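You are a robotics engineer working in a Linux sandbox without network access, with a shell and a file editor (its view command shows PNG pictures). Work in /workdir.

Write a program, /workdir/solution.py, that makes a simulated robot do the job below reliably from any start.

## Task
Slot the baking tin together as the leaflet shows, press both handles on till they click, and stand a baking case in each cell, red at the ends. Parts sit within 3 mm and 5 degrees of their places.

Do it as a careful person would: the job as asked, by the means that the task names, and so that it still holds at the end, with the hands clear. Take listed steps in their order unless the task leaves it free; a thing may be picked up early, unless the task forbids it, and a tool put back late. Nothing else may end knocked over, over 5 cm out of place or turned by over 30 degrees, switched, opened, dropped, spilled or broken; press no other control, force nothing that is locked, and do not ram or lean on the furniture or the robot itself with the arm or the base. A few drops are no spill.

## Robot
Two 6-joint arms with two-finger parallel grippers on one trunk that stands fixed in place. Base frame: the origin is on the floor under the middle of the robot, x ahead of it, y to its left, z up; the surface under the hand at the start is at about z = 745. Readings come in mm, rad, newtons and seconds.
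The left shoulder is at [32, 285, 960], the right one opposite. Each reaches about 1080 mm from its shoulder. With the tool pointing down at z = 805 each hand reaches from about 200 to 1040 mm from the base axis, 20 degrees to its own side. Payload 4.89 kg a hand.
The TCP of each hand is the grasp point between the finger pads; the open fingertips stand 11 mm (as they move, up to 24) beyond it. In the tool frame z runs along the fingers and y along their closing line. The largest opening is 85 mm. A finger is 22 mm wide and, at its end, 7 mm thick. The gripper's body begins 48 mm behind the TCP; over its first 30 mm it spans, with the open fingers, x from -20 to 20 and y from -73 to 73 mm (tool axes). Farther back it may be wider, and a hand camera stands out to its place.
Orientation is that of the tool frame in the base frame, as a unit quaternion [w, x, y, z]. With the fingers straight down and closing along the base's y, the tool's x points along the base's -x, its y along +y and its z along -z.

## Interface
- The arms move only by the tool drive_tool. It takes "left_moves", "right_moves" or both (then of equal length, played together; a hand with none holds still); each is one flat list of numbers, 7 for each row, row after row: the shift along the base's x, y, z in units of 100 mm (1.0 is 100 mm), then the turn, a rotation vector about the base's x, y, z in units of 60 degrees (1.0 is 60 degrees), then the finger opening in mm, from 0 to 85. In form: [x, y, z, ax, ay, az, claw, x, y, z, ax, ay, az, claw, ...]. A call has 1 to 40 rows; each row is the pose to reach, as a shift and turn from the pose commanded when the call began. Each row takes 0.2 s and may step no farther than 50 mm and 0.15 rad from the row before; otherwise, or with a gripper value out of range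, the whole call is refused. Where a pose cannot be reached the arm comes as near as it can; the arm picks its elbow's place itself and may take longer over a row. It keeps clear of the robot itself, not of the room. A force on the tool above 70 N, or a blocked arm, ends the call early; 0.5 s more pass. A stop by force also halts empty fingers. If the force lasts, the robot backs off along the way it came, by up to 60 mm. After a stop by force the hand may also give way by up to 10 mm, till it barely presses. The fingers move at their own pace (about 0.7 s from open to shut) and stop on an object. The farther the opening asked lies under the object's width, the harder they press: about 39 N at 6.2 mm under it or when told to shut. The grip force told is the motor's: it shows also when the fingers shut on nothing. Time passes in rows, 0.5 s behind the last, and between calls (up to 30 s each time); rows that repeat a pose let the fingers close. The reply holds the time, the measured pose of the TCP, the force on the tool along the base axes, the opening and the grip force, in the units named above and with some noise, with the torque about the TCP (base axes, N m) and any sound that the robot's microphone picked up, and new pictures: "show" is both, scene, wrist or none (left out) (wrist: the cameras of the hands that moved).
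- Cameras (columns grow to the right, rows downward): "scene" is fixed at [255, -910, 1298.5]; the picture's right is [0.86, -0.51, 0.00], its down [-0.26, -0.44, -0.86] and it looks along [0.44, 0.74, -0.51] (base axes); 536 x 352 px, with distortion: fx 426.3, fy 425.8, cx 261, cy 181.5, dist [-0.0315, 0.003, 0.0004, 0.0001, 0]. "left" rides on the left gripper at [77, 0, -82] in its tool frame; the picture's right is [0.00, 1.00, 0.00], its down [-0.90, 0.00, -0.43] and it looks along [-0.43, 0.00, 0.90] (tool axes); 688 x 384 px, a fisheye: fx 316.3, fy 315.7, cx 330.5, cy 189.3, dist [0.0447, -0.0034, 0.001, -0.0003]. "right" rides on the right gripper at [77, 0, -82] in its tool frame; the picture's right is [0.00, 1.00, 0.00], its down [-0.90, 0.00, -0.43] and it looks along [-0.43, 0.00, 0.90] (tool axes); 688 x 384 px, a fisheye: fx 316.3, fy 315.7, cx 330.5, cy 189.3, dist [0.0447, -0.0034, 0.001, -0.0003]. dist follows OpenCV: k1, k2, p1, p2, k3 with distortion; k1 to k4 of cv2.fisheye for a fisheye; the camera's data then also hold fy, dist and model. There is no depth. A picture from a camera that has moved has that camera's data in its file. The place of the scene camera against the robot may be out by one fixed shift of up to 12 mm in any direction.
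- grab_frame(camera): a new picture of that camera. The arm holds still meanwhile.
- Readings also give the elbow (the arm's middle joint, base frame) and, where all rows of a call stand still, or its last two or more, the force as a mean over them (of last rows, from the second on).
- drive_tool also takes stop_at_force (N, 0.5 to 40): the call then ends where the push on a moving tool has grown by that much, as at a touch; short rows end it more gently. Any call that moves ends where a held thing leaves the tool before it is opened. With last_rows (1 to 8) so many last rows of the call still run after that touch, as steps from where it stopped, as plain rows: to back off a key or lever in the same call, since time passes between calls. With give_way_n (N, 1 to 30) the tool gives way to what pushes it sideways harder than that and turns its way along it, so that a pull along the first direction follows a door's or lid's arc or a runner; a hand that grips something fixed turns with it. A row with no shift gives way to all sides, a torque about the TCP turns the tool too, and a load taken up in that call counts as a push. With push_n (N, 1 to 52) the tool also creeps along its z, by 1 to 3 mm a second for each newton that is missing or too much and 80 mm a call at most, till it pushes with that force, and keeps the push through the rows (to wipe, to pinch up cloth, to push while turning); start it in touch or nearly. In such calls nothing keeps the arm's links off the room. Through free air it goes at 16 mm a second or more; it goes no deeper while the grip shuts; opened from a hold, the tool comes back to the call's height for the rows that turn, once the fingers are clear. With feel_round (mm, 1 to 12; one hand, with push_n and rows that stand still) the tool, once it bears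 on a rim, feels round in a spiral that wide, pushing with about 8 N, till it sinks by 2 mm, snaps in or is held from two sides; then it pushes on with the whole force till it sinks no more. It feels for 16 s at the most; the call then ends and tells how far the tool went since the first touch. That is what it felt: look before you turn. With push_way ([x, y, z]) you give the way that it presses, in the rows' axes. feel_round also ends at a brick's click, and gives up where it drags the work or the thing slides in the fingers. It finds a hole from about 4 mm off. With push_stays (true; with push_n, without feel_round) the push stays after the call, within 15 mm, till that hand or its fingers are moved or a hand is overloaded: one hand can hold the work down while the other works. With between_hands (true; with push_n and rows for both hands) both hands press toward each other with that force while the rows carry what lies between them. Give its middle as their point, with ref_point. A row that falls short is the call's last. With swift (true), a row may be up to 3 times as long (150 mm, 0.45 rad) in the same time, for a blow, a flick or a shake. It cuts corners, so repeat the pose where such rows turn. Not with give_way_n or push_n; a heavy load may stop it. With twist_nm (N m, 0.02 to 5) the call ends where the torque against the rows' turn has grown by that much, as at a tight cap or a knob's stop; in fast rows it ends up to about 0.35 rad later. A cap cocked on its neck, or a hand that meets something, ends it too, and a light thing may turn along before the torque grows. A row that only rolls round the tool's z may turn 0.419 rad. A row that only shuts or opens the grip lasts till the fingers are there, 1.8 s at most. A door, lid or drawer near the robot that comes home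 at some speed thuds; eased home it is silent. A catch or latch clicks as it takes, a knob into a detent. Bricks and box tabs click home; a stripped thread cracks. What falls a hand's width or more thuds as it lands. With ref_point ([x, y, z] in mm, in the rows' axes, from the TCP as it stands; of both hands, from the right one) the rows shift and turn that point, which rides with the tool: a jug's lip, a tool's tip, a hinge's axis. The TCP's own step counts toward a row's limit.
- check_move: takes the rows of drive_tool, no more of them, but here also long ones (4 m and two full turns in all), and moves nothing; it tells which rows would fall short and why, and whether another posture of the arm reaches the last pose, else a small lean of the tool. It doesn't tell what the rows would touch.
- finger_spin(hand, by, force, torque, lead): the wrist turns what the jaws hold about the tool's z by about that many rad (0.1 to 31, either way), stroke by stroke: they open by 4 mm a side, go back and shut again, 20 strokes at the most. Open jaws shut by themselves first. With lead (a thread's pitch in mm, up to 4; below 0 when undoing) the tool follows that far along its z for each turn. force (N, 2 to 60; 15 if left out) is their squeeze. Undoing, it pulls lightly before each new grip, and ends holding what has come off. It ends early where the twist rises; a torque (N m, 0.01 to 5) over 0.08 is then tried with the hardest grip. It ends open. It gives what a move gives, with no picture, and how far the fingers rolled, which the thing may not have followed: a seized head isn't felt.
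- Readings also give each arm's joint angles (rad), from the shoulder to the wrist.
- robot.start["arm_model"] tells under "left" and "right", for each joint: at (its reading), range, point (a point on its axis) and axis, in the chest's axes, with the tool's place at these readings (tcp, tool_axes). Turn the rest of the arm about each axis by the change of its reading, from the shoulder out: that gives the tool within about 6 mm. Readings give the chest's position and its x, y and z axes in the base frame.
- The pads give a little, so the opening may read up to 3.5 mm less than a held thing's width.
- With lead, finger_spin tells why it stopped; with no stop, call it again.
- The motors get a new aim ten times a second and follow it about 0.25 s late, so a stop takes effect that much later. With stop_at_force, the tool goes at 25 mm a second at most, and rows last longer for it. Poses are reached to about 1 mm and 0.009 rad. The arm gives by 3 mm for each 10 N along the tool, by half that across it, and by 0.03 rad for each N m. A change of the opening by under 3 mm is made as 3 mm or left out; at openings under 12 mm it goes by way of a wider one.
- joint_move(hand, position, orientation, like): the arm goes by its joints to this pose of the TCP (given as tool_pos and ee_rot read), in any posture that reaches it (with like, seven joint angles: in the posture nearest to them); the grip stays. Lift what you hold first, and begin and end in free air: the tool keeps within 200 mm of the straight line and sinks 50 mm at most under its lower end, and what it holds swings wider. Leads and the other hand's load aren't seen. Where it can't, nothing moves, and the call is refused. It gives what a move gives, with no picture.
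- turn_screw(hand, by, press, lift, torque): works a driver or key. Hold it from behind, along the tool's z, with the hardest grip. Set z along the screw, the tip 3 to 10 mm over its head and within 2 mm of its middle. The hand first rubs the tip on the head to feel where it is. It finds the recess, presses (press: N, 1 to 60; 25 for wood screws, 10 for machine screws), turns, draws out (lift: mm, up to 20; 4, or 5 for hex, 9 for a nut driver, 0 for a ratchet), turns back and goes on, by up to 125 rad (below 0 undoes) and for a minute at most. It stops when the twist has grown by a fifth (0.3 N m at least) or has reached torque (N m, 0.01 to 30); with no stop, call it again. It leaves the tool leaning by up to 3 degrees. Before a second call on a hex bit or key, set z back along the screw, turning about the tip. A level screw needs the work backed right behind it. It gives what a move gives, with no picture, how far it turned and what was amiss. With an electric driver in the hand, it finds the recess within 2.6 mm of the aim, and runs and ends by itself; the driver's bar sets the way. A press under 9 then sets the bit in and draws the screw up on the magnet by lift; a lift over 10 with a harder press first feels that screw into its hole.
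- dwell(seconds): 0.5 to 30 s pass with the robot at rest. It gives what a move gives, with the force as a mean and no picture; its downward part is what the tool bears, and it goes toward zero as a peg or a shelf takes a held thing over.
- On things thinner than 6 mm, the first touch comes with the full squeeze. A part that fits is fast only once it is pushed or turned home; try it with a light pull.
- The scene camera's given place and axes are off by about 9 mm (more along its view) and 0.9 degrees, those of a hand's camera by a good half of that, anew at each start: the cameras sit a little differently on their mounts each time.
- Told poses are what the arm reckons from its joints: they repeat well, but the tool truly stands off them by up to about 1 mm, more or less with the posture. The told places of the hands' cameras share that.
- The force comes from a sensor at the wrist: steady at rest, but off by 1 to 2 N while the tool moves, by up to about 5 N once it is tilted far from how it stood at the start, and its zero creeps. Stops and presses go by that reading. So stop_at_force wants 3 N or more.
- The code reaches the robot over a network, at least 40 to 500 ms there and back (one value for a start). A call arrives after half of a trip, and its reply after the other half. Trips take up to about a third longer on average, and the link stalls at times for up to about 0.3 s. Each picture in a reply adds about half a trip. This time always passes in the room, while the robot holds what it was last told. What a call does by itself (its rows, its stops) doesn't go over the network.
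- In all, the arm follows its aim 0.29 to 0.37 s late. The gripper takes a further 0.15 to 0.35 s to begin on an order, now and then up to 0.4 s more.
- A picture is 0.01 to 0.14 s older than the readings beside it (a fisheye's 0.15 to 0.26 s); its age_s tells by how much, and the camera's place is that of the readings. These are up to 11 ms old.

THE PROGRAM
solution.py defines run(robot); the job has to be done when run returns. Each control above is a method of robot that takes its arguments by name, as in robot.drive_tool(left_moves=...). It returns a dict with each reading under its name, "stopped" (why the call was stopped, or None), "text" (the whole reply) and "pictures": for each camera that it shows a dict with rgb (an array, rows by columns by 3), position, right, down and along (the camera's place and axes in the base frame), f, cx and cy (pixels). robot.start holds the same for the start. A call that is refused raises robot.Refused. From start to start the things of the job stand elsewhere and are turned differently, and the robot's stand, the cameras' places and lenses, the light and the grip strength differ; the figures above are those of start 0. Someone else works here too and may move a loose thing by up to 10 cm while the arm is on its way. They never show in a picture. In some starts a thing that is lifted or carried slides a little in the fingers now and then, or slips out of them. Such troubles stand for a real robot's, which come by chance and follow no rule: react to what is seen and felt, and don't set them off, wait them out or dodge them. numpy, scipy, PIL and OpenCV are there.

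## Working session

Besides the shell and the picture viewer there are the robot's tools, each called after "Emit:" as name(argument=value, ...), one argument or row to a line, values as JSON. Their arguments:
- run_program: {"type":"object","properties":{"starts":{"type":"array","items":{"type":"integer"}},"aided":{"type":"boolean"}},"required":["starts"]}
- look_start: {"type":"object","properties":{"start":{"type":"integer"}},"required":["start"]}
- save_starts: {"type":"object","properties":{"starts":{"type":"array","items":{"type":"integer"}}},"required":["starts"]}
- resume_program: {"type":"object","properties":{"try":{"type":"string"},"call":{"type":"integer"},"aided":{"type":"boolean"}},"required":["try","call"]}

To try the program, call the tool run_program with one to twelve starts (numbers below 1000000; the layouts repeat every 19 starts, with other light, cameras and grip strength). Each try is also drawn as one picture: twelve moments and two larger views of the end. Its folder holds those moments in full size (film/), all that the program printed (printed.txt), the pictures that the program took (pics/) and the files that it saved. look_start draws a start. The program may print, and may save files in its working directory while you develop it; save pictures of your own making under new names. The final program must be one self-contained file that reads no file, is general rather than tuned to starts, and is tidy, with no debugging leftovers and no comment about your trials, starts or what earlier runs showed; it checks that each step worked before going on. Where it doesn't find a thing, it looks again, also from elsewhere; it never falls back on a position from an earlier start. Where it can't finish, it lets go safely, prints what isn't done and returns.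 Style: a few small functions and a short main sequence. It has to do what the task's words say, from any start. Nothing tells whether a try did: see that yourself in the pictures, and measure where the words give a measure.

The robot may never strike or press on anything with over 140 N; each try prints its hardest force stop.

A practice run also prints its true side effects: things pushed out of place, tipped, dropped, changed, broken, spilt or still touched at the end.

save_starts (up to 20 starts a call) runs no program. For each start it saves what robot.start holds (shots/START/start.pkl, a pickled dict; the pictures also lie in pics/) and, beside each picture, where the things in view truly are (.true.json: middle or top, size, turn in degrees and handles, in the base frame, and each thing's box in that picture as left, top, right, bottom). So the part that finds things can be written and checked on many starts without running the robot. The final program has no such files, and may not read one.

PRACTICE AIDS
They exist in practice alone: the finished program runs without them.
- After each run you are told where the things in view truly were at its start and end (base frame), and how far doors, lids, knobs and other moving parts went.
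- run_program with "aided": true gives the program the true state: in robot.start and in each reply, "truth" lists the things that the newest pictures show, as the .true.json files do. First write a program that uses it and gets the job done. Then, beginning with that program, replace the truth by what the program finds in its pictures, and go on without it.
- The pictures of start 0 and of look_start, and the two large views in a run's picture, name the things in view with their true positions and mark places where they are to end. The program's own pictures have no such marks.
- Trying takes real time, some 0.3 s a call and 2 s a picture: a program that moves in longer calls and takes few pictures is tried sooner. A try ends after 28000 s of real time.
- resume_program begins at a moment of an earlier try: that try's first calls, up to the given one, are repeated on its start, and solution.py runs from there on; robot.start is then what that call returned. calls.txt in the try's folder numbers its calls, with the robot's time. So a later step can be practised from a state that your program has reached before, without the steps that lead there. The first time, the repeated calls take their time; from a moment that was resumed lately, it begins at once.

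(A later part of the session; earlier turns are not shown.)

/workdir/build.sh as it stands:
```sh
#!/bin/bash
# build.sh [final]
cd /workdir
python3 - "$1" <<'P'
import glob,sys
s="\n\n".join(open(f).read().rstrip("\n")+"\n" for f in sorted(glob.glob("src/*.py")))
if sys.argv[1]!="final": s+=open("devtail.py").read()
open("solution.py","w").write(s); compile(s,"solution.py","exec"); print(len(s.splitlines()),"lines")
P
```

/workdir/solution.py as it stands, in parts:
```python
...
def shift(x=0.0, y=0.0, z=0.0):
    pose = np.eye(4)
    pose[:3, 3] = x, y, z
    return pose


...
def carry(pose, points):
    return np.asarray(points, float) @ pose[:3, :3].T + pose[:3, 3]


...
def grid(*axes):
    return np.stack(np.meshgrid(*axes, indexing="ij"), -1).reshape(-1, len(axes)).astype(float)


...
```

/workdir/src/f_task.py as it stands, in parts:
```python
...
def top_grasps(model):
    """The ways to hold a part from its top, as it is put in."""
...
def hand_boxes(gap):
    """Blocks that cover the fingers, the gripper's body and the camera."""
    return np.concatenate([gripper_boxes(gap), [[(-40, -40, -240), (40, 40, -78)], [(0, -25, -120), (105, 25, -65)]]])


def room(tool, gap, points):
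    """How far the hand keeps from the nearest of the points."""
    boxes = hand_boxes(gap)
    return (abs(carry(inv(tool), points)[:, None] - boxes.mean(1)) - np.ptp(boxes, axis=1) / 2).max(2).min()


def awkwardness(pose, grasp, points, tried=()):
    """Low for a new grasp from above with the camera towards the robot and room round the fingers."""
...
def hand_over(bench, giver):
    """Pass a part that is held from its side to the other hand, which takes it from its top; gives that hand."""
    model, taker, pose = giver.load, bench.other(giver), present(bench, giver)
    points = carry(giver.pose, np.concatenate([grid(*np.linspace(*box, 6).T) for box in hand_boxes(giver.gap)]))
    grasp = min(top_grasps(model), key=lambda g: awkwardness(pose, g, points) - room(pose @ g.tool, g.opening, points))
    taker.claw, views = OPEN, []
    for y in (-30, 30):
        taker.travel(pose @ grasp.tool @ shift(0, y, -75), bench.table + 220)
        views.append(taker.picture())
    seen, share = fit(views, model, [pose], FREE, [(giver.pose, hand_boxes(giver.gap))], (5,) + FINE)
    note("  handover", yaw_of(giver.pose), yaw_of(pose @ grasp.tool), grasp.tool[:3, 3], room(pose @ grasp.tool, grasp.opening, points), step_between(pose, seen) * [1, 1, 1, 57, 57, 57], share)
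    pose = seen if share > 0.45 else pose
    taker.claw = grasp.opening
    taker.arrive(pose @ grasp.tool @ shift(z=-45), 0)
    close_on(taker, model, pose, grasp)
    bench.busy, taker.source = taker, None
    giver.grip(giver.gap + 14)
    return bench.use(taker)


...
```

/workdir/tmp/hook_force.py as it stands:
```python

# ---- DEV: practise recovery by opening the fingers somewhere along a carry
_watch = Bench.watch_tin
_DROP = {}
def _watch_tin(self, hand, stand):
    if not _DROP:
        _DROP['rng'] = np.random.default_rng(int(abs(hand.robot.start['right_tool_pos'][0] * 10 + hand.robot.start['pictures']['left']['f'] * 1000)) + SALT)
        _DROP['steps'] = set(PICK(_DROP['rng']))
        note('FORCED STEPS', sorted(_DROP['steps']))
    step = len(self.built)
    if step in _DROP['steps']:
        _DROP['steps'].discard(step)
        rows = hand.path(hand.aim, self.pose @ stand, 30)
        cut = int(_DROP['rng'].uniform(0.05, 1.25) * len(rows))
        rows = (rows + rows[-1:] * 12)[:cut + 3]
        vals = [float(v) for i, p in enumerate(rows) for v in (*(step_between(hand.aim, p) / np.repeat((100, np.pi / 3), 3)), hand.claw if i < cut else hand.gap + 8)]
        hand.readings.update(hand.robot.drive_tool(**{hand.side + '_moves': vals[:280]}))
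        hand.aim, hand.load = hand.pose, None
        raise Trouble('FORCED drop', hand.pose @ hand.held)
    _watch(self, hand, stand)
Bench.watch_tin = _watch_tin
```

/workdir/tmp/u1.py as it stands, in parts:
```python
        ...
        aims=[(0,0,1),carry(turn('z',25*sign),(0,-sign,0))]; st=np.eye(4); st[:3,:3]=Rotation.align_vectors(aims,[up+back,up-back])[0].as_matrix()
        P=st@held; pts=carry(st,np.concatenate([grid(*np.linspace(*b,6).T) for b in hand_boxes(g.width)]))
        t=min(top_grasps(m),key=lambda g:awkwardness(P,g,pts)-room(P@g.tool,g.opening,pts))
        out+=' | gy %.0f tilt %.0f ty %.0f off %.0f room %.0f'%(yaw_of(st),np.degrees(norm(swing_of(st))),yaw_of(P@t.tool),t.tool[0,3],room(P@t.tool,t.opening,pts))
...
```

```bash
cd /workdir && python3 - <<'E'
def sub(path,a,b):
    s=open(path).read(); assert s.count(a)==1,(path,a,s.count(a)); open(path,'w').write(s.replace(a,b))
f='src/f_task.py'
sub(f,'''    points = carry(giver.pose, np.concatenate([grid(*np.linspace(*box, 6).T) for box in hand_boxes(giver.gap)]))
    grasp = min(top_grasps(model), key=lambda g: awkwardness(pose, g, points) - room(pose @ g.tool, g.opening, points))
''','''    points = np.concatenate([grid(*np.linspace(low - 6, high + 6, 8).T) for low, high in hand_boxes(giver.gap)])
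    points = carry(giver.pose, points)
    grasp = min(top_grasps(model), key=lambda grasp: awkwardness(pose, grasp, points))
''')
sub(f,"shift(0, y, -75)","shift(0, y, -85)")
sub('tmp/u1.py',"grid(*np.linspace(*b,6).T)","grid(*np.linspace(b[0]-6,b[1]+6,8).T)")
sub('tmp/u1.py',"awkwardness(P,g,pts)-room(P@g.tool,g.opening,pts)","awkwardness(P,g,pts)")
E
./build.sh; python3 tmp/u1.py | grep "|" | cut -c1-18,60-200; cat tmp/hook_force.py >> solution.py; cat >> solution.py <<'E'
SALT = 1
def PICK(rng): return rng.choice(18, 3, replace=False) if rng.random() < 0.6 else []
E
```

```text
1256 lines
long wall 90 52 siilt 0 w 44.0  | gy 25 tilt 45 ty 25 off 44 room 11 | gy 155 tilt 45 ty -25 off 44 room 11
long wall -90 52 stilt 0 w 44.0  | gy -155 tilt 45 ty 25 off -44 room 11 | gy -25 tilt 45 ty -25 off -44 room 11
long wall 70 52 siilt 0 w 42.4  | gy 25 tilt 35 ty 25 off 44 room 11 | gy 155 tilt 35 ty -25 off 44 room 11
short wall 90 32 stilt 0 w 44.0  | gy 25 tilt 45 ty 25 off 31 room 7 | gy 155 tilt 45 ty -25 off 31 room 7
short wall -90 32  tilt 0 w 44.0  | gy -155 tilt 45 ty 25 off -31 room 7 | gy -25 tilt 45 ty -25 off -31 room 7
short wall 70 32 stilt 0 w 42.4  | gy 25 tilt 35 ty 25 off 31 room 7 | gy 155 tilt 35 ty -25 off 31 room 7
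short divider 90 340 tilt 0 w 44.0  | gy 25 tilt 45 ty 25 off 31 room 8 | gy 155 tilt 45 ty -25 off 31 room 8
short divider -90  40 tilt 0 w 44.0  | gy -155 tilt 45 ty 25 off -31 room 8 | gy -25 tilt 45 ty -25 off -31 room 8
short divider 70 340 tilt 0 w 42.4  | gy 25 tilt 35 ty 25 off 31 room 8 | gy 155 tilt 35 ty -25 off 31 room 8
handle 90 8 side [0 w 8.0  | gy 25 tilt 45 ty 25 off -0 room 16 | gy 155 tilt 45 ty -25 off 0 room 16
handle -90 8 side  0 w 8.0  | gy -155 tilt 45 ty 25 off 0 room 16 | gy -25 tilt 45 ty -25 off -0 room 16
handle 70 8 side [20 w 8.0  | gy 25 tilt 45 ty 25 off -0 room 16 | gy 155 tilt 45 ty -25 off 0 room 16
red baking case 9050 tilt 0 w 42.5  | gy -65 tilt 45 ty 25 off -0 room 9 | gy 65 tilt 45 ty -25 off -0 room 9
red baking case -9aw -50 tilt 0 w 42.5  | gy 115 tilt 45 ty 25 off 0 room 9 | gy -115 tilt 45 ty -25 off -0 room 9
red baking case 7050 tilt 20 w 42.5  | gy -65 tilt 45 ty 25 off -0 room 9 | gy 65 tilt 45 ty -25 off -0 room 9
```

Emit:
run_program(
  starts=[0,1,4,5,7,10,14,15],
  aided=true,
)

```text
start 0: the program ran to its end; ended at 523 s after 194 calls; force stops 0; side effects: none; picture: runs/010_start0/film.png
truly, at the start (base frame, mm): tin base middle [687.0, -166.0, 773.0], turned -92.0 degrees; long tin wall middle [743.0, 145.0, 777.0], turned -90.0 degrees; long tin wall middle [821.0, 145.0, 777.0], turned -90.0 degrees; short tin wall middle [548.0, 145.0, 777.0], turned -90.0 degrees; short tin wall middle [626.0, 145.0, 777.0], turned -90.0 degrees; long divider middle [782.0, 145.0, 777.0], turned -90.0 degrees; short divider middle [587.0, 145.0, 777.0], turned -90.0 degrees; short divider middle [665.0, 145.0, 777.0], turned -90.0 degrees; short divider middle [704.0, 145.0, 777.0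], turned -90.0 degrees; red baking case middle [554.0, -354.0, 783.0], turned 13.0 degrees; red baking case middle [653.0, -460.0, 783.0], turned 74.0 degrees; cream baking case middle [566.0, -470.0, 783.0], turned -85.0 degrees; cream baking case middle [641.0, -383.0, 783.0], turned -91.0 degrees; cream baking case middle [647.0, -553.0, 783.0], turned -88.0 degrees; cream baking case middle [713.0, -374.0, 783.0], turned -161.0 degrees; red baking case middle [569.0, -555.0, 783.0], turned -91.0 degrees
truly, at the end (base frame, mm): tin base middle [687.0, -166.0, 773.0], turned -92.0 degrees; long tin wall middle [681.0, -10.0, 754.0], turned 1.0 degrees; long tin wall middle [821.0, 145.0, 777.0], turned -90.0 degrees; short tin wall middle [548.0, 145.0, 777.0], turned -90.0 degrees; short tin wall middle [626.0, 145.0, 777.0], turned -90.0 degrees; long divider middle [782.0, 145.0, 777.0], turned -90.0 degrees; short divider middle [587.0, 145.0, 777.0], turned -90.0 degrees; short divider middle [665.0, 145.0, 777.0], turned -90.0 degrees; short divider middle [704.0, 145.0, 777.0], turned -90.0 degrees; red baking case middle [554.0, -354.0, 783.0], turned 13.0 degrees; red baking case middle [653.0, -460.0, 783.0], turned 74.0 degrees; cream baking case middle [566.0, -470.0, 783.0], turned -85.0 degrees; cream baking case middle [641.0, -383.0, 783.0], turned -91.0 degrees; cream baking case middle [647.0, -553.0, 783.0], turned -88.0 degrees; cream baking case middle [713.0, -374.0, 783.0], turned -161.0 degrees; red baking case middle [569.0, -555.0, 783.0], turned -91.0 degrees
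the long wall slipped out of the fingers
something is in the way of the fingers at the long wall
something is in the way of the fingers at the long wall
something is in the way of the fingers at the long wall
something is in the way of the fingers at the long wall
something is in the way of the fingers at the long wall
something is in the way of the fingers at the long wall
something is in the way of the fingers at the long wall
something is in the way of the fingers at the long wall
the long wall could not be put in
Not done: long wall, long wall, short wall, short wall, long divider, short divider, short divider, short divider, handle, handle, cream baking case, cream baking case, cream baking case, cream baking case, red baking case, red baking case, red baking case, red baking case
calls 194 real 905 cpu 99

start 1: the program ran to its end; ended at 2537 s after 904 calls; force stops 0; side effects: none; picture: runs/010_start1/film.png
truly, at the start (base frame, mm): tin base middle [563.0, -4.0, 773.0], turned 180.0 degrees; long tin wall middle [594.0, 292.0, 777.0], turned -93.0 degrees; long tin wall middle [672.0, 288.0, 777.0], turned -93.0 degrees; short tin wall middle [400.0, 302.0, 777.0], turned -93.0 degrees; short tin wall middle [478.0, 298.0, 777.0], turned -93.0 degrees; long divider middle [633.0, 290.0, 777.0], turned -93.0 degrees; short divider middle [439.0, 300.0, 777.0], turned -93.0 degrees; short divider middle [516.0, 296.0, 777.0], turned -93.0 degrees; short divider middle [555.0, 294.0, 777.0], turned -93.0 degrees; red baking case middle [410.0, -189.0, 783.0], turned 80.0 degrees; red baking case middle [493.0, -305.0, 783.0], turned -90.0 degrees; cream baking case middle [401.0, -278.0, 783.0], turned -127.0 degrees; cream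 baking case middle [493.0, -195.0, 783.0], turned -175.0 degrees; cream baking case middle [493.0, -390.0, 783.0], turned -90.0 degrees; cream baking case middle [590.0, -235.0, 783.0], turned -91.0 degrees; red baking case middle [415.0, -390.0, 783.0], turned -93.0 degrees
truly, at the end (base frame, mm): tin base middle [564.0, -4.0, 773.0], turned 180.0 degrees; long tin wall middle [564.0, -66.0, 771.0], turned 180.0 degrees; long tin wall middle [564.0, 58.0, 771.0], turned 0.0 degrees; short tin wall middle [444.0, -3.0, 771.0], turned 90.0 degrees; short tin wall middle [684.0, -4.0, 771.0], turned 90.0 degrees; long divider middle [564.0, -4.0, 771.0], turned 180.0 degrees; short divider middle [622.0, -4.0, 771.0], turned 91.0 degrees; short divider middle [564.0, -4.0, 771.0], turned 90.0 degrees; short divider middle [506.0, -4.0, 771.0], turned 90.0 degrees; red baking case middle [651.0, 27.0, 777.0], turned 90.0 degrees; red baking case middle [476.0, -35.0, 777.0], turned -90.0 degrees; cream baking case middle [593.0, 26.0, 777.0], turned 0.0 degrees; cream baking case middle [535.0, -35.0, 777.0], turned 180.0 degrees; cream baking case middle [594.0, -36.0, 777.0], turned -90.0 degrees; cream baking case middle [536.0, 27.0, 777.0], turned -90.0 degrees; red baking case middle [477.0, 27.0, 777.0], turned -180.0 degrees
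FORCED drop
stopped in row 9 (left hand): the held thing left the tool; the commanded pose is now the measured one
the long wall slipped out of the fingers
the short wall does not find its groove
the short wall slipped out of the fingers
FORCED drop
the fingers missed the short divider
the cream baking case does not sit right
the right hand cannot reach [842. -72. 845.]
the cream baking case is no longer there
the right hand cannot reach [854. -97. 845.]
FORCED drop
the cream baking case does not sit right
something is in the way of the fingers at the cream baking case
the right hand cannot reach [ 908. -132.  845.]
the red baking case does not sit right
the red baking case is no longer there
the red baking case does not sit right
The tin is assembled and filled.
calls 904 real 4291 cpu 910

start 4: the program ran to its end; ended at 2414 s after 885 calls; force stops 0; side effects: tin case2 is still touched; picture: runs/010_start4/film.png
truly, at the start (base frame, mm): tin base middle [667.0, -9.0, 773.0], turned -100.0 degrees; long tin wall middle [694.0, 295.0, 777.0], turned -90.0 degrees; long tin wall middle [772.0, 295.0, 777.0], turned -90.0 degrees; short tin wall middle [499.0, 295.0, 777.0], turned -90.0 degrees; short tin wall middle [577.0, 295.0, 777.0], turned -90.0 degrees; long divider middle [733.0, 295.0, 777.0], turned -90.0 degrees; short divider middle [538.0, 295.0, 777.0], turned -90.0 degrees; short divider middle [616.0, 295.0, 777.0], turned -90.0 degrees; short divider middle [655.0, 295.0, 777.0], turned -90.0 degrees; red baking case middle [507.0, -165.0, 780.0], turned -113.0 degrees; red baking case middle [600.0, -300.0, 783.0], turned 125.0 degrees; cream baking case middle [495.0, -311.0, 783.0], turned 110.0 degrees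; cream baking case middle [593.0, -220.0, 783.0], turned -93.0 degrees; cream baking case middle [593.0, -390.0, 783.0], turned -90.0 degrees; cream baking case middle [677.0, -235.0, 783.0], turned -87.0 degrees; red baking case middle [515.0, -390.0, 783.0], turned -93.0 degrees
truly, at the end (base frame, mm): tin base middle [667.0, -9.0, 773.0], turned -100.0 degrees; long tin wall middle [606.0, 1.0, 771.0], turned -100.0 degrees; long tin wall middle [728.0, -20.0, 771.0], turned -100.0 degrees; short tin wall middle [647.0, -128.0, 771.0], turned -10.0 degrees; short tin wall middle [688.0, 109.0, 771.0], turned 170.0 degrees; long divider middle [667.0, -10.0, 771.0], turned 80.0 degrees; short divider middle [667.0, -10.0, 771.0], turned 170.0 degrees; short divider middle [677.0, 48.0, 771.0], turned 170.0 degrees; short divider middle [657.0, -67.0, 771.0], turned 170.0 degrees; red baking case middle [712.0, 72.0, 777.0], turned -100.0 degrees; red baking case middle [620.0, -88.0, 777.0], turned 171.0 degrees; cream baking case middle [734.0, -195.0, 852.0], turned 106.0 degrees; cream baking case middle [642.0, 25.0, 777.0], turned -10.0 degrees; cream baking case middle [632.0, -32.0, 777.0], turned -9.0 degrees; cream baking case middle [704.0, 15.0, 777.0], turned -8.0 degrees; red baking case middle [650.0, 83.0, 777.0], turned -9.0 degrees
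FORCED drop
the long divider slipped out of the fingers
FORCED drop
the cream baking case is no longer there
FORCED drop
the left hand cannot reach [885. -16. 845.]
the right hand cannot reach [ 763. -240.  858.]
the right hand cannot reach [713.  72. 887.]
the red baking case does not sit right
the red baking case does not sit right
the cream baking case does not sit right
the cream baking case does not sit right
something is in the way of the fingers at the cream baking case
the cream baking case does not sit right
the cream baking case does not sit right
the cream baking case does not sit right
the cream baking case does not go into its place
row 1 steps farther than a row can; nothing moved
Not done: cream baking case
calls 882 real 4179 cpu 864

start 5: the program ran to its end; ended at 3112 s after 953 calls; force stops 0; side effects: none; picture: runs/010_start5/film.png
truly, at the start (base frame, mm): tin base middle [502.0, -61.0, 773.0], turned -173.0 degrees; long tin wall middle [594.0, 245.0, 777.0], turned -90.0 degrees; long tin wall middle [672.0, 245.0, 777.0], turned -90.0 degrees; short tin wall middle [399.0, 245.0, 777.0], turned -90.0 degrees; short tin wall middle [477.0, 245.0, 777.0], turned -90.0 degrees; long divider middle [633.0, 245.0, 777.0], turned -90.0 degrees; short divider middle [438.0, 245.0, 777.0], turned -90.0 degrees; short divider middle [516.0, 245.0, 777.0], turned -90.0 degrees; short divider middle [555.0, 245.0, 777.0], turned -90.0 degrees; red baking case middle [413.0, -241.0, 783.0], turned -114.0 degrees; red baking case middle [493.0, -355.0, 783.0], turned -90.0 degrees; cream baking case middle [415.0, -355.0, 783.0], turned -87.0 degrees; cream baking case middle [493.0, -270.0, 783.0], turned -93.0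 degrees; cream baking case middle [497.0, -428.0, 783.0], turned 22.0 degrees; cream baking case middle [577.0, -285.0, 783.0], turned -87.0 degrees; red baking case middle [415.0, -440.0, 783.0], turned -93.0 degrees
truly, at the end (base frame, mm): tin base middle [501.0, -62.0, 773.0], turned -172.0 degrees; long tin wall middle [510.0, -123.0, 771.0], turned 8.0 degrees; long tin wall middle [494.0, 0.0, 771.0], turned 8.0 degrees; short tin wall middle [621.0, -46.0, 771.0], turned -83.0 degrees; short tin wall middle [383.0, -77.0, 771.0], turned -83.0 degrees; long divider middle [502.0, -62.0, 771.0], turned 8.0 degrees; short divider middle [445.0, -70.0, 771.0], turned -82.0 degrees; short divider middle [559.0, -54.0, 771.0], turned -82.0 degrees; short divider middle [502.0, -62.0, 771.0], turned -82.0 degrees; red baking case middle [411.0, -43.0, 777.0], turned -82.0 degrees; red baking case middle [585.0, -19.0, 777.0], turned -83.0 degrees; cream baking case middle [470.0, -35.0, 777.0], turned -83.0 degrees; cream baking case middle [535.0, -89.0, 777.0], turned -82.0 degrees; cream baking case middle [477.0, -97.0, 777.0], turned 98.0 degrees; cream baking case middle [527.0, -26.0, 777.0], turned -82.0 degrees; red baking case middle [594.0, -82.0, 777.0], turned -83.0 degrees
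FORCED drop
the short wall does not sit right
the short wall does not go into its place
the short divider does not go into its place
the short divider does not go into its place
FORCED drop
the red baking case does not sit right
something is in the way of the fingers at the red baking case
something is in the way of the fingers at the red baking case
something is in the way of the fingers at the red baking case
something is in the way of the fingers at the red baking case
FORCED drop
the cream baking case does not sit right
the cream baking case is no longer there
something is in the way of the fingers at the cream baking case
something is in the way of the fingers at the cream baking case
something is in the way of the fingers at the cream baking case
something is in the way of the fingers at the cream baking case
something is in the way of the fingers at the cream baking case
the cream baking case does not sit right
the red baking case does not sit right
The tin is assembled and filled.
calls 953 real 5012 cpu 926

start 7: the program ran to its end; ended at 1085 s after 385 calls; force stops 2, the hardest at 91 N; side effects: none; picture: runs/010_start7/film.png
truly, at the start (base frame, mm): tin base middle [525.0, 9.0, 773.0], turned 171.0 degrees; long tin wall middle [594.0, 305.0, 777.0], turned -95.0 degrees; long tin wall middle [672.0, 298.0, 777.0], turned -95.0 degrees; short tin wall middle [400.0, 321.0, 777.0], turned -95.0 degrees; short tin wall middle [477.0, 314.0, 777.0], turned -95.0 degrees; long divider middle [633.0, 302.0, 777.0], turned -95.0 degrees; short divider middle [438.0, 318.0, 777.0], turned -95.0 degrees; short divider middle [516.0, 311.0, 777.0], turned -95.0 degrees; short divider middle [555.0, 308.0, 777.0], turned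 -95.0 degrees; red baking case middle [365.0, -187.0, 781.0], turned -52.0 degrees; red baking case middle [544.0, -289.0, 783.0], turned -17.0 degrees; cream baking case middle [391.0, -277.0, 783.0], turned -153.0 degrees; cream baking case middle [508.0, -162.0, 779.0], turned 171.0 degrees; cream baking case middle [498.0, -410.0, 783.0], turned -55.0 degrees; cream baking case middle [589.0, -208.0, 783.0], turned 57.0 degrees; red baking case middle [394.0, -386.0, 783.0], turned -140.0 degrees
truly, at the end (base frame, mm): tin base middle [525.0, 9.0, 773.0], turned 170.0 degrees; long tin wall middle [514.0, -53.0, 771.0], turned 170.0 degrees; long tin wall middle [536.0, 70.0, 771.0], turned 170.0 degrees; short tin wall middle [644.0, -12.0, 771.0], turned -99.0 degrees; short tin wall middle [407.0, 28.0, 771.0], turned -99.0 degrees; long divider middle [525.0, 8.0, 771.0], turned 171.0 degrees; short divider middle [436.0, 314.0, 777.0], turned -95.0 degrees; short divider middle [591.0, 2.0, 794.0], turned -98.0 degrees; short divider middle [517.0, 310.0, 791.0], turned -95.0 degrees; red baking case middle [365.0, -187.0, 781.0], turned -52.0 degrees; red baking case middle [544.0, -289.0, 783.0], turned -17.0 degrees; cream baking case middle [391.0, -277.0, 783.0], turned -153.0 degrees; cream baking case middle [508.0, -162.0, 779.0], turned 171.0 degrees; cream baking case middle [498.0, -410.0, 783.0], turned -55.0 degrees; cream baking case middle [589.0, -208.0, 783.0], turned 57.0 degrees; red baking case middle [394.0, -386.0, 783.0], turned -140.0 degrees
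FORCED drop
the short divider does not go into its place
the short divider does not go into its place
the short divider does not go into its place
the short divider does not go into its place
the short divider does not go into its place
stopped in row 6 (right hand): the force on the tool passed its limit at 91 N (the readings are from after the stop) (hand on the other arm); the commanded pose is now the measured one
stopped in row 6 (right hand): the force on the tool passed its limit at 89 N (the readings are from after the stop) (hand on the other arm); the commanded pose is now the measured one
the short divider does not go into its place
the short divider could not be put in
Not done: short divider, short divider, short divider, handle, handle, cream baking case, cream baking case, cream baking case, cream baking case, red baking case, red baking case, red baking case, red baking case
calls 385 real 1875 cpu 146

start 10: the program ran to its end; ended at 1444 s after 600 calls; force stops 0; side effects: none; picture: runs/010_start10/film.png
truly, at the start (base frame, mm): tin base middle [588.0, -76.0, 773.0], turned 19.0 degrees; long tin wall middle [643.0, 195.0, 777.0], turned -90.0 degrees; long tin wall middle [721.0, 195.0, 777.0], turned -90.0 degrees; short tin wall middle [448.0, 195.0, 777.0], turned -90.0 degrees; short tin wall middle [526.0, 195.0, 777.0], turned -90.0 degrees; long divider middle [682.0, 195.0, 777.0], turned -90.0 degrees; short divider middle [487.0, 195.0, 777.0], turned -90.0 degrees; short divider middle [565.0, 195.0, 777.0], turned -90.0 degrees; short divider middle [604.0, 195.0, 777.0], turned -90.0 degrees; red baking case middle [439.0, -321.0, 783.0], turned -150.0 degrees; red baking case middle [543.0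, -405.0, 783.0], turned -90.0 degrees; cream baking case middle [465.0, -405.0, 783.0], turned -87.0 degrees; cream baking case middle [524.0, -292.0, 783.0], turned -146.0 degrees; cream baking case middle [531.0, -483.0, 783.0], turned 101.0 degrees; cream baking case middle [623.0, -314.0, 783.0], turned -57.0 degrees; red baking case middle [465.0, -490.0, 783.0], turned -93.0 degrees
truly, at the end (base frame, mm): tin base middle [589.0, -76.0, 773.0], turned 19.0 degrees; long tin wall middle [609.0, -135.0, 771.0], turned -161.0 degrees; long tin wall middle [569.0, -17.0, 771.0], turned 19.0 degrees; short tin wall middle [475.0, -114.0, 771.0], turned -71.0 degrees; long divider middle [589.0, -76.0, 771.0], turned 18.0 degrees; short divider middle [644.0, -58.0, 771.0], turned -71.0 degrees; short divider middle [534.0, -94.0, 771.0], turned -71.0 degrees; short divider middle [589.0, -76.0, 771.0], turned 109.0 degrees; red baking case middle [661.0, -19.0, 777.0], turned -162.0 degrees; red baking case middle [681.0, -77.0, 777.0], turned -71.0 degrees; cream baking case middle [552.0, -55.0, 777.0], turned -72.0 degrees; cream baking case middle [627.0, -96.0, 777.0], turned -161.0 degrees; cream baking case middle [606.0, -37.0, 777.0], turned 109.0 degrees; cream baking case middle [572.0, -114.0, 777.0], turned -71.0 degrees; red baking case middle [429.0, -101.0, 769.0], turned -62.0 degrees; red baking case middle [802.0, -370.0, 767.0], turned 176.0 degrees
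FORCED drop
the cream baking case is no longer there
the right hand cannot reach [ 890. -160.  845.]
FORCED drop
FORCED drop
something is in the way of the fingers at the red baking case
something is in the way of the fingers at the red baking case
the right hand cannot reach [ 360. -137.  845.]
the right hand cannot reach [ 360. -137.  845.]
something is in the way of the fingers at the red baking case
the right hand cannot reach [ 360. -137.  845.]
the right hand cannot reach [ 360. -137.  845.]
something is in the way of the fingers at the red baking case
the red baking case could not be put in
Not done: red baking case, red baking case
calls 600 real 2532 cpu 367

start 14: the program ran to its end; ended at 1114 s after 367 calls; force stops 0; side effects: tin handle1 is still touched; picture: runs/010_start14/film.png
truly, at the start (base frame, mm): tin base middle [685.0, -115.0, 773.0], turned -19.0 degrees; long tin wall middle [744.0, 195.0, 777.0], turned -90.0 degrees; long tin wall middle [822.0, 195.0, 777.0], turned -90.0 degrees; short tin wall middle [549.0, 195.0, 777.0], turned -90.0 degrees; short tin wall middle [627.0, 195.0, 777.0], turned -90.0 degrees; long divider middle [783.0, 195.0, 777.0], turned -90.0 degrees; short divider middle [588.0, 195.0, 777.0], turned -90.0 degrees; short divider middle [666.0, 195.0, 777.0], turned -90.0 degrees; short divider middle [705.0, 195.0, 777.0], turned -90.0 degrees; red baking case middle [530.0, -328.0, 783.0], turned 150.0 degrees; red baking case middle [643.0, -405.0, 783.0], turned -90.0 degrees; cream baking case middle [583.0, -410.0, 783.0], turned -89.0 degrees; cream baking case middle [607.0, -291.0, 783.0], turned -74.0 degrees; cream baking case middle [643.0, -490.0, 783.0], turned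 -90.0 degrees; cream baking case middle [727.0, -335.0, 783.0], turned -87.0 degrees; red baking case middle [565.0, -490.0, 783.0], turned -93.0 degrees
truly, at the end (base frame, mm): tin base middle [685.0, -115.0, 773.0], turned -19.0 degrees; long tin wall middle [666.0, -174.0, 771.0], turned -19.0 degrees; long tin wall middle [706.0, -57.0, 771.0], turned 161.0 degrees; short tin wall middle [572.0, -77.0, 771.0], turned 71.0 degrees; short tin wall middle [799.0, -154.0, 771.0], turned -109.0 degrees; long divider middle [686.0, -116.0, 771.0], turned -19.0 degrees; short divider middle [686.0, -116.0, 771.0], turned -109.0 degrees; short divider middle [740.0, -135.0, 771.0], turned -109.0 degrees; short divider middle [631.0, -97.0, 771.0], turned 71.0 degrees; red baking case middle [530.0, -328.0, 783.0], turned 150.0 degrees; red baking case middle [643.0, -405.0, 783.0], turned -90.0 degrees; cream baking case middle [583.0, -410.0, 783.0], turned -88.0 degrees; cream baking case middle [607.0, -291.0, 783.0], turned -74.0 degrees; cream baking case middle [643.0, -490.0, 783.0], turned -90.0 degrees; cream baking case middle [727.0, -335.0, 783.0], turned -87.0 degrees; red baking case middle [565.0, -490.0, 783.0], turned -93.0 degrees
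FORCED drop
FORCED drop
the left hand cannot reach [ 799. -154.  848.]
row 1 steps farther than a row can; nothing moved
Not done: handle, handle, cream baking case, cream baking case, cream baking case, cream baking case, red baking case, red baking case, red baking case, red baking case
calls 364 real 1920 cpu 209

start 15: the program ran to its end; ended at 614 s after 234 calls; force stops 0; side effects: none; picture: runs/010_start15/film.png
truly, at the start (base frame, mm): tin base middle [712.0, 36.0, 773.0], turned -6.0 degrees; long tin wall middle [744.0, 295.0, 777.0], turned -90.0 degrees; long tin wall middle [822.0, 295.0, 777.0], turned -90.0 degrees; short tin wall middle [549.0, 295.0, 777.0], turned -90.0 degrees; short tin wall middle [627.0, 295.0, 777.0], turned -90.0 degrees; long divider middle [783.0, 295.0, 777.0], turned -90.0 degrees; short divider middle [588.0, 295.0, 777.0], turned -90.0 degrees; short divider middle [666.0, 295.0, 777.0], turned -90.0 degrees; short divider middle [705.0, 295.0, 777.0], turned -90.0 degrees; red baking case middle [527.0, -164.0, 779.0], turned 21.0 degrees; red baking case middle [643.0, -305.0, 783.0], turned -90.0 degrees; cream baking case middle [565.0, -305.0, 783.0], turned -87.0 degrees; cream baking case middle [630.0, -203.0, 783.0], turned 66.0 degrees; cream baking case middle [657.0, -369.0, 783.0], turned 103.0 degrees; cream baking case middle [727.0, -235.0, 783.0], turned -87.0 degrees; red baking case middle [534.0, -374.0, 783.0], turned -29.0 degrees
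truly, at the end (base frame, mm): tin base middle [712.0, 36.0, 773.0], turned -6.0 degrees; long tin wall middle [669.0, -60.0, 746.0], turned -6.0 degrees; long tin wall middle [720.0, 98.0, 771.0], turned -6.0 degrees; short tin wall middle [549.0, 295.0, 777.0], turned -90.0 degrees; short tin wall middle [627.0, 295.0, 777.0], turned -90.0 degrees; long divider middle [783.0, 295.0, 777.0], turned -90.0 degrees; short divider middle [588.0, 295.0, 777.0], turned -90.0 degrees; short divider middle [666.0, 295.0, 777.0], turned -90.0 degrees; short divider middle [705.0, 295.0, 777.0], turned -90.0 degrees; red baking case middle [527.0, -164.0, 779.0], turned 21.0 degrees; red baking case middle [643.0, -305.0, 783.0], turned -90.0 degrees; cream baking case middle [565.0, -305.0, 783.0], turned -87.0 degrees; cream baking case middle [630.0, -203.0, 783.0], turned 66.0 degrees; cream baking case middle [657.0, -369.0, 783.0], turned 103.0 degrees; cream baking case middle [727.0, -235.0, 783.0], turned -87.0 degrees; red baking case middle [534.0, -374.0, 783.0], turned -29.0 degrees
FORCED drop
the fingers missed the long wall
the fingers missed the long wall
the fingers missed the long wall
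the fingers missed the long wall
the fingers missed the long wall
the fingers missed the long wall
the fingers missed the long wall
the fingers missed the long wall
the long wall could not be put in
Not done: long wall, short wall, short wall, long divider, short divider, short divider, short divider, handle, handle, cream baking case, cream baking case, cream baking case, cream baking case, red baking case, red baking case, red baking case, red baking case
calls 234 real 1009 cpu 99
```

```bash
cd /workdir; for s in 0 15; do echo == $s; grep -v " seen " runs/010_start$s/notes.txt | cut -c1-190 | head -42; done
```

```text
== 0
 20 calibrated left (687.7 -165.5 744.1 y88.2 l0.0) 0.15 [0.64 0.72 0.69 0.74]
 40 calibrated right (686.8 -165.6 744.8 y-91.8 l0.0) 0.13 [0.74 0.71 0.73 0.72]
 40 long wall [  0. -62.   4.] 93.8
 70   close long wall (743.3 145.9 754.9 y-89.9 l0.0) 0.64
 70   cost -31.51 13.72
 72   pick (743.3 145.9 754.4 y-89.9 l0.0) again (743.7 145.4 754.4 y-89.8 l0.0) 0.81 top [-0.    0.   47.95] -90
 76   grip 0.52 2.8 34.9 [-0.7, -0.1, 0.3]
 77 FORCED STEPS []
 78 TROUBLE the long wall slipped out of the fingers [667.5 -74.6 880.3]
 78 long wall [  0. -62.   4.] 197.8
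 88   trail (780.4 140.9 757.0 y-89.6 l0.0) 0.2
 88   fallen (680.4 -31.4 750.9 y-179.1 l82.0) [680.02  -9.62 753.99] 0.77 0.98 66.31
 88   fallen (876.5 -70.5 752.2 y-89.4 l121.0) [895.39 -70.85 740.81] 0.53 0.92 228.44
 88   fallen (502.3 -66.4 785.4 y96.3 l148.0) [491.62 -70.98 766.75] 0.5 0.39 175.4
 88   fallen (663.4 -127.9 747.2 y-114.1 l15.6) [ 660.14 -122.95  768.35] 0.05 0.99 48.79
 88   cost -2.17 5.51
 90   pick (680.4 -31.4 750.9 y-179.1 l82.0) again (680.5 -31.0 750.9 y-179.2 l82.0) 0.89 side [12.7  17.28 24.53] 1
 93 TROUBLE something is in the way of the fingers at the long wall [667.8  -9.3 775.5]
 93 long wall [  0. -62.   4.] 264.8
102   trail (680.4 -31.2 750.7 y-179.2 l82.0) 0.77
102   cost 5.6 4.22
104   pick (680.4 -31.2 750.7 y-179.2 l82.0) again (681.0 -31.5 750.7 y-179.2 l82.0) 0.89 side [-12.8   17.28  24.53] 1
107 TROUBLE something is in the way of the fingers at the long wall [693.3  -8.9 775.6]
107 long wall [  0. -62.   4.] 300.4
116   trail (680.6 -31.2 750.8 y-179.1 l82.0) 0.78
116   cost 10.2 9.56
118   pick (680.6 -31.2 750.8 y-179.1 l82.0) again (679.9 -31.3 750.8 y-179.2 l82.0) 0.83 side [89.2  17.28 24.53] 1
121 TROUBLE something is in the way of the fingers at the long wall [590.8 -10.3 775.4]
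121 long wall [  0. -62.   4.] 336.0
130   trail (680.7 -31.5 750.4 y-179.2 l82.0) 0.8
130   cost 9.45 4.0
132   pick (680.7 -31.5 750.4 y-179.2 l82.0) again (681.1 -31.3 750.4 y-179.2 l82.0) 0.91 side [-25.55  17.28  24.53] 1
135 TROUBLE something is in the way of the fingers at the long wall [706.2  -9.  776. ]
135 long wall [  0. -62.   4.] 370.8
144   trail (680.5 -31.3 750.5 y-179.2 l82.0) 0.77
144   cost 12.75 21.33
146   pick (680.5 -31.3 750.5 y-179.2 l82.0) again (681.1 -31.2 750.5 y-179.2 l82.0) 0.84 side [101.95  17.28  24.53] 1
149 TROUBLE something is in the way of the fingers at the long wall [578.9 -10.7 775.6]
149 long wall [  0. -62.   4.] 406.2
158   trail (680.4 -31.3 750.9 y-179.1 l82.0) 0.78
158   cost 12.24 3.96
160   pick (680.4 -31.3 750.9 y-179.1 l82.0) again (680.9 -31.4 750.9 y-179.2 l82.0) 0.92 side [-38.3   17.28  24.53] 1
== 15
 20 calibrated left (713.1 35.7 745.0 y-6.0 l0.0) 0.16 [0.67 0.77 0.66 0.71]
 40 calibrated right (712.4 36.0 745.2 y173.9 l0.0) 0.12 [0.72 0.8  0.78 0.75]
 40 long wall [  0. -62.   4.] 90.5
 70   close long wall (822.1 295.5 756.1 y90.2 l0.0) 0.72
 70   cost -31.51 13.04
 72   pick (822.1 295.5 755.1 y90.2 l0.0) again (822.0 295.1 755.1 y90.0 l0.0) 0.73 top [-0.    0.   47.95] -90
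 76   grip 0.48 2.7 25.3 [0.5, -0.2, 0.5]
 77 FORCED STEPS [np.int64(1), np.int64(14), np.int64(15)]
 79   tin (713.6 35.9 745.1 y174.0 l0.0) 0.74
 81   dipped 0.77 [0.3, 0.7, -0.7]
 82   level [-0.3, -0.3, -0.4] [-0.05, -0.04, 0.0]
 83   lowered 5.9 [-0.05  0.1   5.9 ] [-0.2, -1.0, 1.0]
 84   pushed 5.91 [ 0.45 -0.1   5.9 ] [-0.7, -0.8, 0.9]
 90   seated [-0.43 -0.06 -0.56  0.    0.   -0.03] 0.75 0.68
 90 long wall [ 0. 62.  4.] 224.3
 94   close long wall (744.2 294.8 755.1 y-89.9 l0.0) 0.74
 94   cost -31.51 13.46
 96   pick (744.2 294.8 755.1 y-89.9 l0.0) again (744.1 295.0 755.1 y-89.9 l0.0) 0.77 top [-0.    0.   47.95] -90
100   grip 0.19 2.7 25.6 [-0.4, 0.2, -0.3]
102 TROUBLE FORCED drop [667.5 -21.7 881.5]
102 long wall [ 0. 62.  4.] 252.3
112   trail (782.6 294.8 755.9 y-89.7 l1.1) 0.22
112   fallen (668.9 -30.9 752.0 y-6.0 l96.3) [666.64 -52.68 749.61] 0.85 0.96 30.97
112   fallen (483.2 -36.9 775.5 y-89.3 l165.5) [477.65 -37.36 754.23] 0.38 0.8 190.85
112   fallen (864.4 -51.4 800.1 y-68.4 l133.7) [874.29 -39.   784.88] 0.5 0.87 207.14
112   fallen (874.7 -35.6 770.4 y73.4 l65.0) [894.38 -38.55 779.65] 0.39 0.81 227.14
112   cost -6.58 10.54
114   pick (668.9 -30.9 752.0 y-6.0 l96.3) again (668.8 -31.3 752.0 y-6.0 l96.3) 0.93 side [-12.72  17.97  19.93] -6
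118   grip 2.06 0.0 19.8 [-1.3, -0.2, 8.1]
119 TROUBLE the fingers missed the long wall [653.8 -51.6 771.4]
119 long wall [ 0. 62.  4.] 324.8
128   trail (668.5 -44.6 747.3 y-6.1 l90.1) 0.9
128   cost 25.35 -0.4
130   pick (668.5 -44.6 747.3 y-6.1 l90.1) again (668.5 -45.0 747.3 y-6.0 l90.1) 0.91 side [12.76 20.47 21.97] -6
134   grip 2.22 0.0 19.6 [0.5, -0.5, 5.7]
135 TROUBLE the fingers missed the long wall [679.1 -68.4 772. ]
135 long wall [ 0. 62.  4.] 364.8
144   trail (668.8 -42.6 746.6 y-5.7 l89.2) 0.87
144   cost 30.1 -1.07
146   pick (668.8 -42.6 746.6 y-5.7 l89.2) again (668.9 -42.3 746.6 y-5.8 l89.2) 0.87 side [-12.83  20.18  22.3 ] -6
150   grip 2.8 0.0 20.1 [0.2, -0.8, 5.5]
151 TROUBLE the fingers missed the long wall [653.9 -62.4 771.9]
```

```bash
cd /workdir && for s in 1 7; do echo == $s; grep -v -E " seen | tin \(|cost|level|dipped 0" runs/010_start$s/notes.txt | cut -c1-165 | sed 's/ \+/ /g' | awk -v s=$s 's==1 && NR>2 && NR<75 || s==7 && NR>30'; done
```

```text
== 1
 40 long wall [ 0. -62. 4.] 91.4
 70 close long wall (672.7 287.4 754.6 y-92.2 l0.0) 0.72
 72 pick (672.7 287.4 755.0 y-92.2 l0.0) again (673.2 287.9 755.0 y-92.2 l0.0) 0.83 top [-0. 0. 47.95] 88
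 76 grip 0.31 2.7 35.5 [-0.8, 1.0, 0.6]
 77 FORCED STEPS [np.int64(0), np.int64(6), np.int64(16)]
 78 TROUBLE FORCED drop [523.7 57.1 880.7]
 78 long wall [ 0. -62. 4.] 190.2
 86 trail (669.8 288.6 719.8 y-94.6 l23.5) 0.15
 86 fallen (586.8 55.5 751.2 y7.5 l89.4) [589.71 33.69 751.42] 0.63 0.94 69.99
 86 fallen (722.0 51.1 777.0 y89.8 l140.7) [735.94 50.97 759.93] 0.59 0.96 212.28
 86 fallen (540.9 1.7 753.8 y5.6 l98.3) [543.1 -19.93 750.58] 0.1 0.99 79.42
 86 fallen (326.3 112.8 738.3 y-88.3 l60.5) [307.12 112.55 749.17] 0.6 0.8 223.62
 88 pick (586.8 55.5 751.2 y7.5 l89.4) again (586.6 54.2 751.2 y7.8 l89.4) 0.6 side [-12.87 20.28 22.21] 7
 92 grip -1.17 44.1 39.1 [-0.2, 0.7, 2.5]
 94 in hand [ 0.5 -0.52 -1.41 0.76 -0.46 -0.04] 0.83
 97 TROUBLE stopped in row 9 (left hand): the held thing left the tool; the commanded pose is now the measured one [522.9 100.9 909.6]
 97 long wall [ 0. -62. 4.] 263.4
100 TROUBLE the long wall slipped out of the fingers [576.9 30.7 831.4]
100 long wall [ 0. -62. 4.] 271.9
109 trail (588.1 57.0 813.6 y3.7 l89.9) 0.06
109 fallen (533.7 9.7 772.2 y-130.5 l91.7) [516.84 23.86 771.58] 0.73 0.98 73.43
109 fallen (741.1 13.3 750.6 y90.0 l72.6) [762.11 13.29 757.18] 0.6 0.84 173.26
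109 fallen (748.1 76.3 870.8 y59.6 l122.0) [760.53 62.42 859.13] 0.47 0.95 173.41
109 fallen (711.5 -21.4 817.3 y89.1 l147.9) [723.1 -22.6 798.68] 0.44 0.94 143.95
111 pick (533.7 9.7 772.2 y-130.5 l91.7) again (534.1 10.5 772.2 y-130.5 l91.7) 0.79 side [-8.28 19.36 21.4 ] 50
115 grip -5.74 44.1 39.0 [0.7, 1.2, 0.1]
117 in hand [ 0.67 0.15 -0.93 0.9 1.12 -0.48] 0.8
123 handover -154.73 37.42 [44. -0. 47.95] 1.31 [ 0.24 -1.87 -1.59 -0.11 0.7 -0.91] 0.73
126 grip 0.37 2.7 34.7 [-1.1, -2.1, -1.0]
135 lowered 0.45 [0.22 0.08 0.44] [-0.6, -1.0, 0.4]
141 seated [-0.72 -0.59 -0.2 0. 0. 0.17] 0.71 0.67
141 long wall [ 0. 62. 4.] 404.5
147 close long wall (595.2 291.5 754.6 y88.0 l0.0) 0.7
149 pick (595.2 291.5 755.0 y88.0 l0.0) again (595.4 291.6 755.0 y87.8 l0.0) 0.89 top [-0. 0. 47.95] 88
153 grip 0.5 2.7 35.2 [-0.4, 0.3, 1.4]
160 lowered -0.1 [ 0.08 0.11 -0.1 ] [2.0, 0.7, 1.0]
166 seated [ 0.49 -0.11 -0.71 0. 0. 0.14] 0.76 0.65
166 short wall [-120. 0. 4.] 462.7
170 close short wall (478.0 298.1 754.0 y87.7 l0.0) 0.7
172 pick (478.0 298.1 755.0 y87.7 l0.0) again (478.5 297.5 755.0 y87.9 l0.0) 0.78 top [-0. 0. 47.95] 88
176 grip 0.46 2.7 35.8 [0.8, 1.4, 0.4]
181 dipped 5.15 [0.7, 2.6, -0.6]
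181 TROUBLE the short wall does not find its groove [683.3 -10.4 845.3]
181 short wall [-120. 0. 4.] 497.2
194 trail (478.2 297.2 755.6 y88.2 l0.4) 0.69
196 pick (478.2 297.2 755.0 y88.2 l0.0) again (479.3 297.3 755.0 y88.2 l0.0) 0.85 top [31. -0. 47.95] 88
200 grip 0.56 3.3 34.8 [-1.4, 0.7, -0.5]
207 lowered 0.46 [ 0.4 -0.03 0.44] [1.9, 1.3, 0.8]
213 seated [ 0.11 -0.08 -0.53 0. 0. 0.59] 0.74 0.6
213 short wall [120. 0. 4.] 590.6
217 close short wall (400.4 301.7 754.8 y87.7 l0.0) 0.75
219 pick (400.4 301.7 755.0 y87.7 l0.0) again (400.8 301.5 755.0 y87.9 l0.0) 0.82 top [-0. 0. 47.95] 88
223 grip 0.37 2.7 35.3 [0.2, 0.9, 0.1]
224 TROUBLE the short wall slipped out of the fingers [400.6 301.1 856.2]
224 short wall [120. 0. 4.] 614.5
232 trail (402.0 301.2 754.8 y88.6 l2.6) 0.69
234 pick (402.0 301.2 755.0 y88.6 l0.0) again (400.6 301.4 755.0 y88.7 l0.0) 0.59 top [-31. 0. 47.95] 89
238 grip 0.46 3.3 34.7 [-1.0, 0.8, 0.5]
243 dipped 1.47 [0.3, 2.7, 1.7]
245 lowered 3.91 [ 0.05 -0.35 3.9 ] [0.4, 0.3, -0.4]
246 pushed 0.41 [-0.05 -0.45 0.4 ] [-0.1, 1.0, 1.3]
252 seated [ 1.44 0.1 -0.99 0. 0. 0.27] 0.74 0.56
252 long divider [0. 0. 4.] 690.8
256 close long divider (634.9 289.5 753.9 y88.0 l0.0) 0.75
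258 pick (634.9 289.5 755.0 y88.0 l0.0) again (635.0 289.9 755.0 y88.0 l0.0) 0.89 top [-0. 0. 47.95] 88
262 grip 0.54 2.7 35.4 [-0.5, 0.9, 0.3]
267 lowered 3.91 [-0.04 0.29 3.9 ] [0.5, 1.1, 1.2]
268 pushed 3.9 [0.16 0.29 3.9 ] [0.0, 0.8, 2.5]
274 seated [-0.51 -0.06 -0.68 0. 0. 0.51] 0.78 0.6
274 short divider [-58. 0. 4.] 742.1
278 close short divider (440.1 298.9 754.5 y88.0 l0.0) 0.71
280 pick (440.1 298.9 755.0 y88.0 l0.0) again (439.9 299.3 755.0 y88.0 l0.0) 0.79 top [-31. 0. 47.95] 88
== 7
168 grip 0.58 2.7 38.6 [0.0, 0.4, 0.8]
173 lowered 0.1 [-0.08 -0.07 0.1 ] [0.5, 0.8, -0.3]
179 seated [ 0.24 0.14 -0.21 0. 0. 0.01] 0.82 0.73
179 short divider [-58. 0. 4.] 448.3
183 close short divider (516.3 311.1 755.3 y85.3 l0.0) 0.76
185 pick (516.3 311.1 755.2 y85.3 l0.0) again (516.7 311.4 755.2 y85.2 l0.0) 0.89 top [-31. 0. 47.95] 85
189 grip 0.35 2.7 37.8 [-0.4, 0.2, 0.2]
191 TROUBLE FORCED drop [570.9 -72.3 880.6]
191 short divider [-58. 0. 4.] 475.8
201 trail (555.1 309.1 754.4 y85.3 l0.7) 0.69
209 trail (548.1 317.8 755.5 y86.1 l9.2) 0.57
211 pick (548.1 317.8 755.5 y86.1 l9.2) again (548.2 310.8 755.5 y86.2 l9.2) 0.41 top [-31. 0. 47.95] 86
215 grip 0.35 3.2 37.6 [1.0, -1.2, -1.4]
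220 lowered 50.48 [ 0.02 0.68 50.48] [-0.8, 0.6, 0.1]
220 TROUBLE the short divider does not go into its place [576.9 -30.6 847.6]
220 short divider [-58. 0. 4.] 555.8
235 trail (517.2 307.6 769.3 y85.2 l0.2) 0.87
237 pick (517.2 307.6 769.3 y85.2 l0.2) again (517.2 308.2 769.3 y85.2 l0.2) 0.82 top [-31. 0. 47.95] 85
241 grip 0.59 2.7 37.8 [0.1, 0.7, -0.1]
246 lowered 46.78 [ 0.47 0.3 46.77] [-0.1, 0.8, 1.1]
246 TROUBLE the short divider does not go into its place [577.8 -31.8 843.9]
246 short divider [-58. 0. 4.] 630.2
259 trail (514.9 320.2 755.5 y85.2 l0.1) 0.91
261 pick (514.9 320.2 755.2 y85.2 l0.0) again (515.1 320.8 755.2 y85.2 l0.0) 0.89 top [31. 0. 47.95] 85
265 grip 0.27 2.7 37.4 [-0.1, 0.7, 0.2]
270 lowered 46.84 [ 0.24 0.42 46.84] [0.3, 0.8, 0.7]
270 TROUBLE the short divider does not go into its place [588. 29.6 843.8]
270 short divider [-58. 0. 4.] 698.3
283 trail (516.3 310.0 769.2 y85.6 l0.4) 0.81
285 pick (516.3 310.0 769.2 y85.6 l0.4) again (515.5 300.7 769.2 y85.6 l0.4) 0.82 top [31. -0. 47.95] 86
289 grip 0.61 2.7 37.6 [0.3, 1.2, 0.8]
294 lowered 46.72 [ 0.54 0.1 46.72] [0.2, 0.8, 0.9]
294 TROUBLE the short divider does not go into its place [588. 28.7 843.9]
294 short divider [-58. 0. 4.] 766.4
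307 trail (516.6 297.5 727.8 y83.2 l0.3) 0.22
307 fallen (517.5 319.1 770.9 y-96.7 l91.3) [495.66 321.67 770.38] 0.92 0.98 22.93
307 fallen (435.8 314.3 754.8 y-95.1 l0.5) [435.94 314.22 776.81] 0.81 0.99 79.99
307 fallen (339.6 294.1 763.3 y86.5 l30.7) [350.49 291.38 782.27] 0.56 0.04 166.52
307 fallen (433.0 317.5 756.1 y-95.5 l12.4) [437.56 316.21 777.6 ] 0.22 0.95 78.49
309 pick (517.5 319.1 770.9 y-96.7 l91.3) again (517.4 319.4 770.9 y-96.7 l91.3) 0.91 side [-22.86 20. 21.54] 83
313 grip -0.67 44.0 42.4 [-1.7, 0.1, 6.5]
315 in hand [ 0.06 0.09 -0.33 0.02 1.37 -0.11] 0.87
321 handover -154.66 25.37 [31. 0. 47.95] 7.62 [-4.55 -5.53 -3.74 -6.31 -3.14 -0.18] 0.61
324 grip 0.62 4.1 38.5 [0.7, 1.1, -1.1]
331 lowered 45.8 [ 0.69 0.38 45.79] [0.5, -0.4, 0.5]
331 TROUBLE the short divider does not go into its place [588.1 30.2 843.1]
331 short divider [-58. 0. 4.] 905.3
339 TROUBLE stopped in row 6 (right hand): the force on the tool passed its limit at 91 N (the readings are from after the stop) (hand on the other arm); the command
339 short divider [-58. 0. 4.] 928.4
344 TROUBLE stopped in row 6 (right hand): the force on the tool passed its limit at 89 N (the readings are from after the stop) (hand on the other arm); the command
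344 short divider [-58. 0. 4.] 935.1
354 trail (514.1 315.8 731.7 y84.0 l0.5) 0.27
354 fallen (515.6 316.1 770.8 y-95.9 l91.0) [493.69 318.32 770.46] 0.93 0.98 23.11
354 fallen (436.0 314.5 755.0 y84.9 l0.5) [436.15 314.44 776.99] 0.8 0.99 79.5
354 fallen (432.1 312.5 754.8 y84.6 l12.7) [436.91 311.72 776.28] 0.22 0.95 78.66
354 fallen (543.2 563.8 766.5 y-177.3 l52.5) [544.48 546.38 779.92] 0.35 0.42 237.28
356 pick (515.6 316.1 770.8 y-95.9 l91.0) again (515.7 316.1 770.8 y-95.9 l91.0) 0.82 side [22.88 20.11 21.64] 84
360 grip -0.57 44.0 42.6 [-1.4, 0.4, 3.7]
362 in hand [ 0.1 0.6 -0.31 0.31 1.98 0.3 ] 0.81
368 handover -155.56 24.38 [-31. 0. 47.95] 7.89 [ 0.13 1.03 -0.05 1.07 0.01 -0.24] 0.79
371 grip 2.37 3.2 38.2 [0.8, -1.8, -3.3]
378 lowered 46.2 [-1.33 -0.19 46.18] [0.0, -0.3, 0.9]
378 TROUBLE the short divider does not go into its place [575.3 -34.2 843.4]
```

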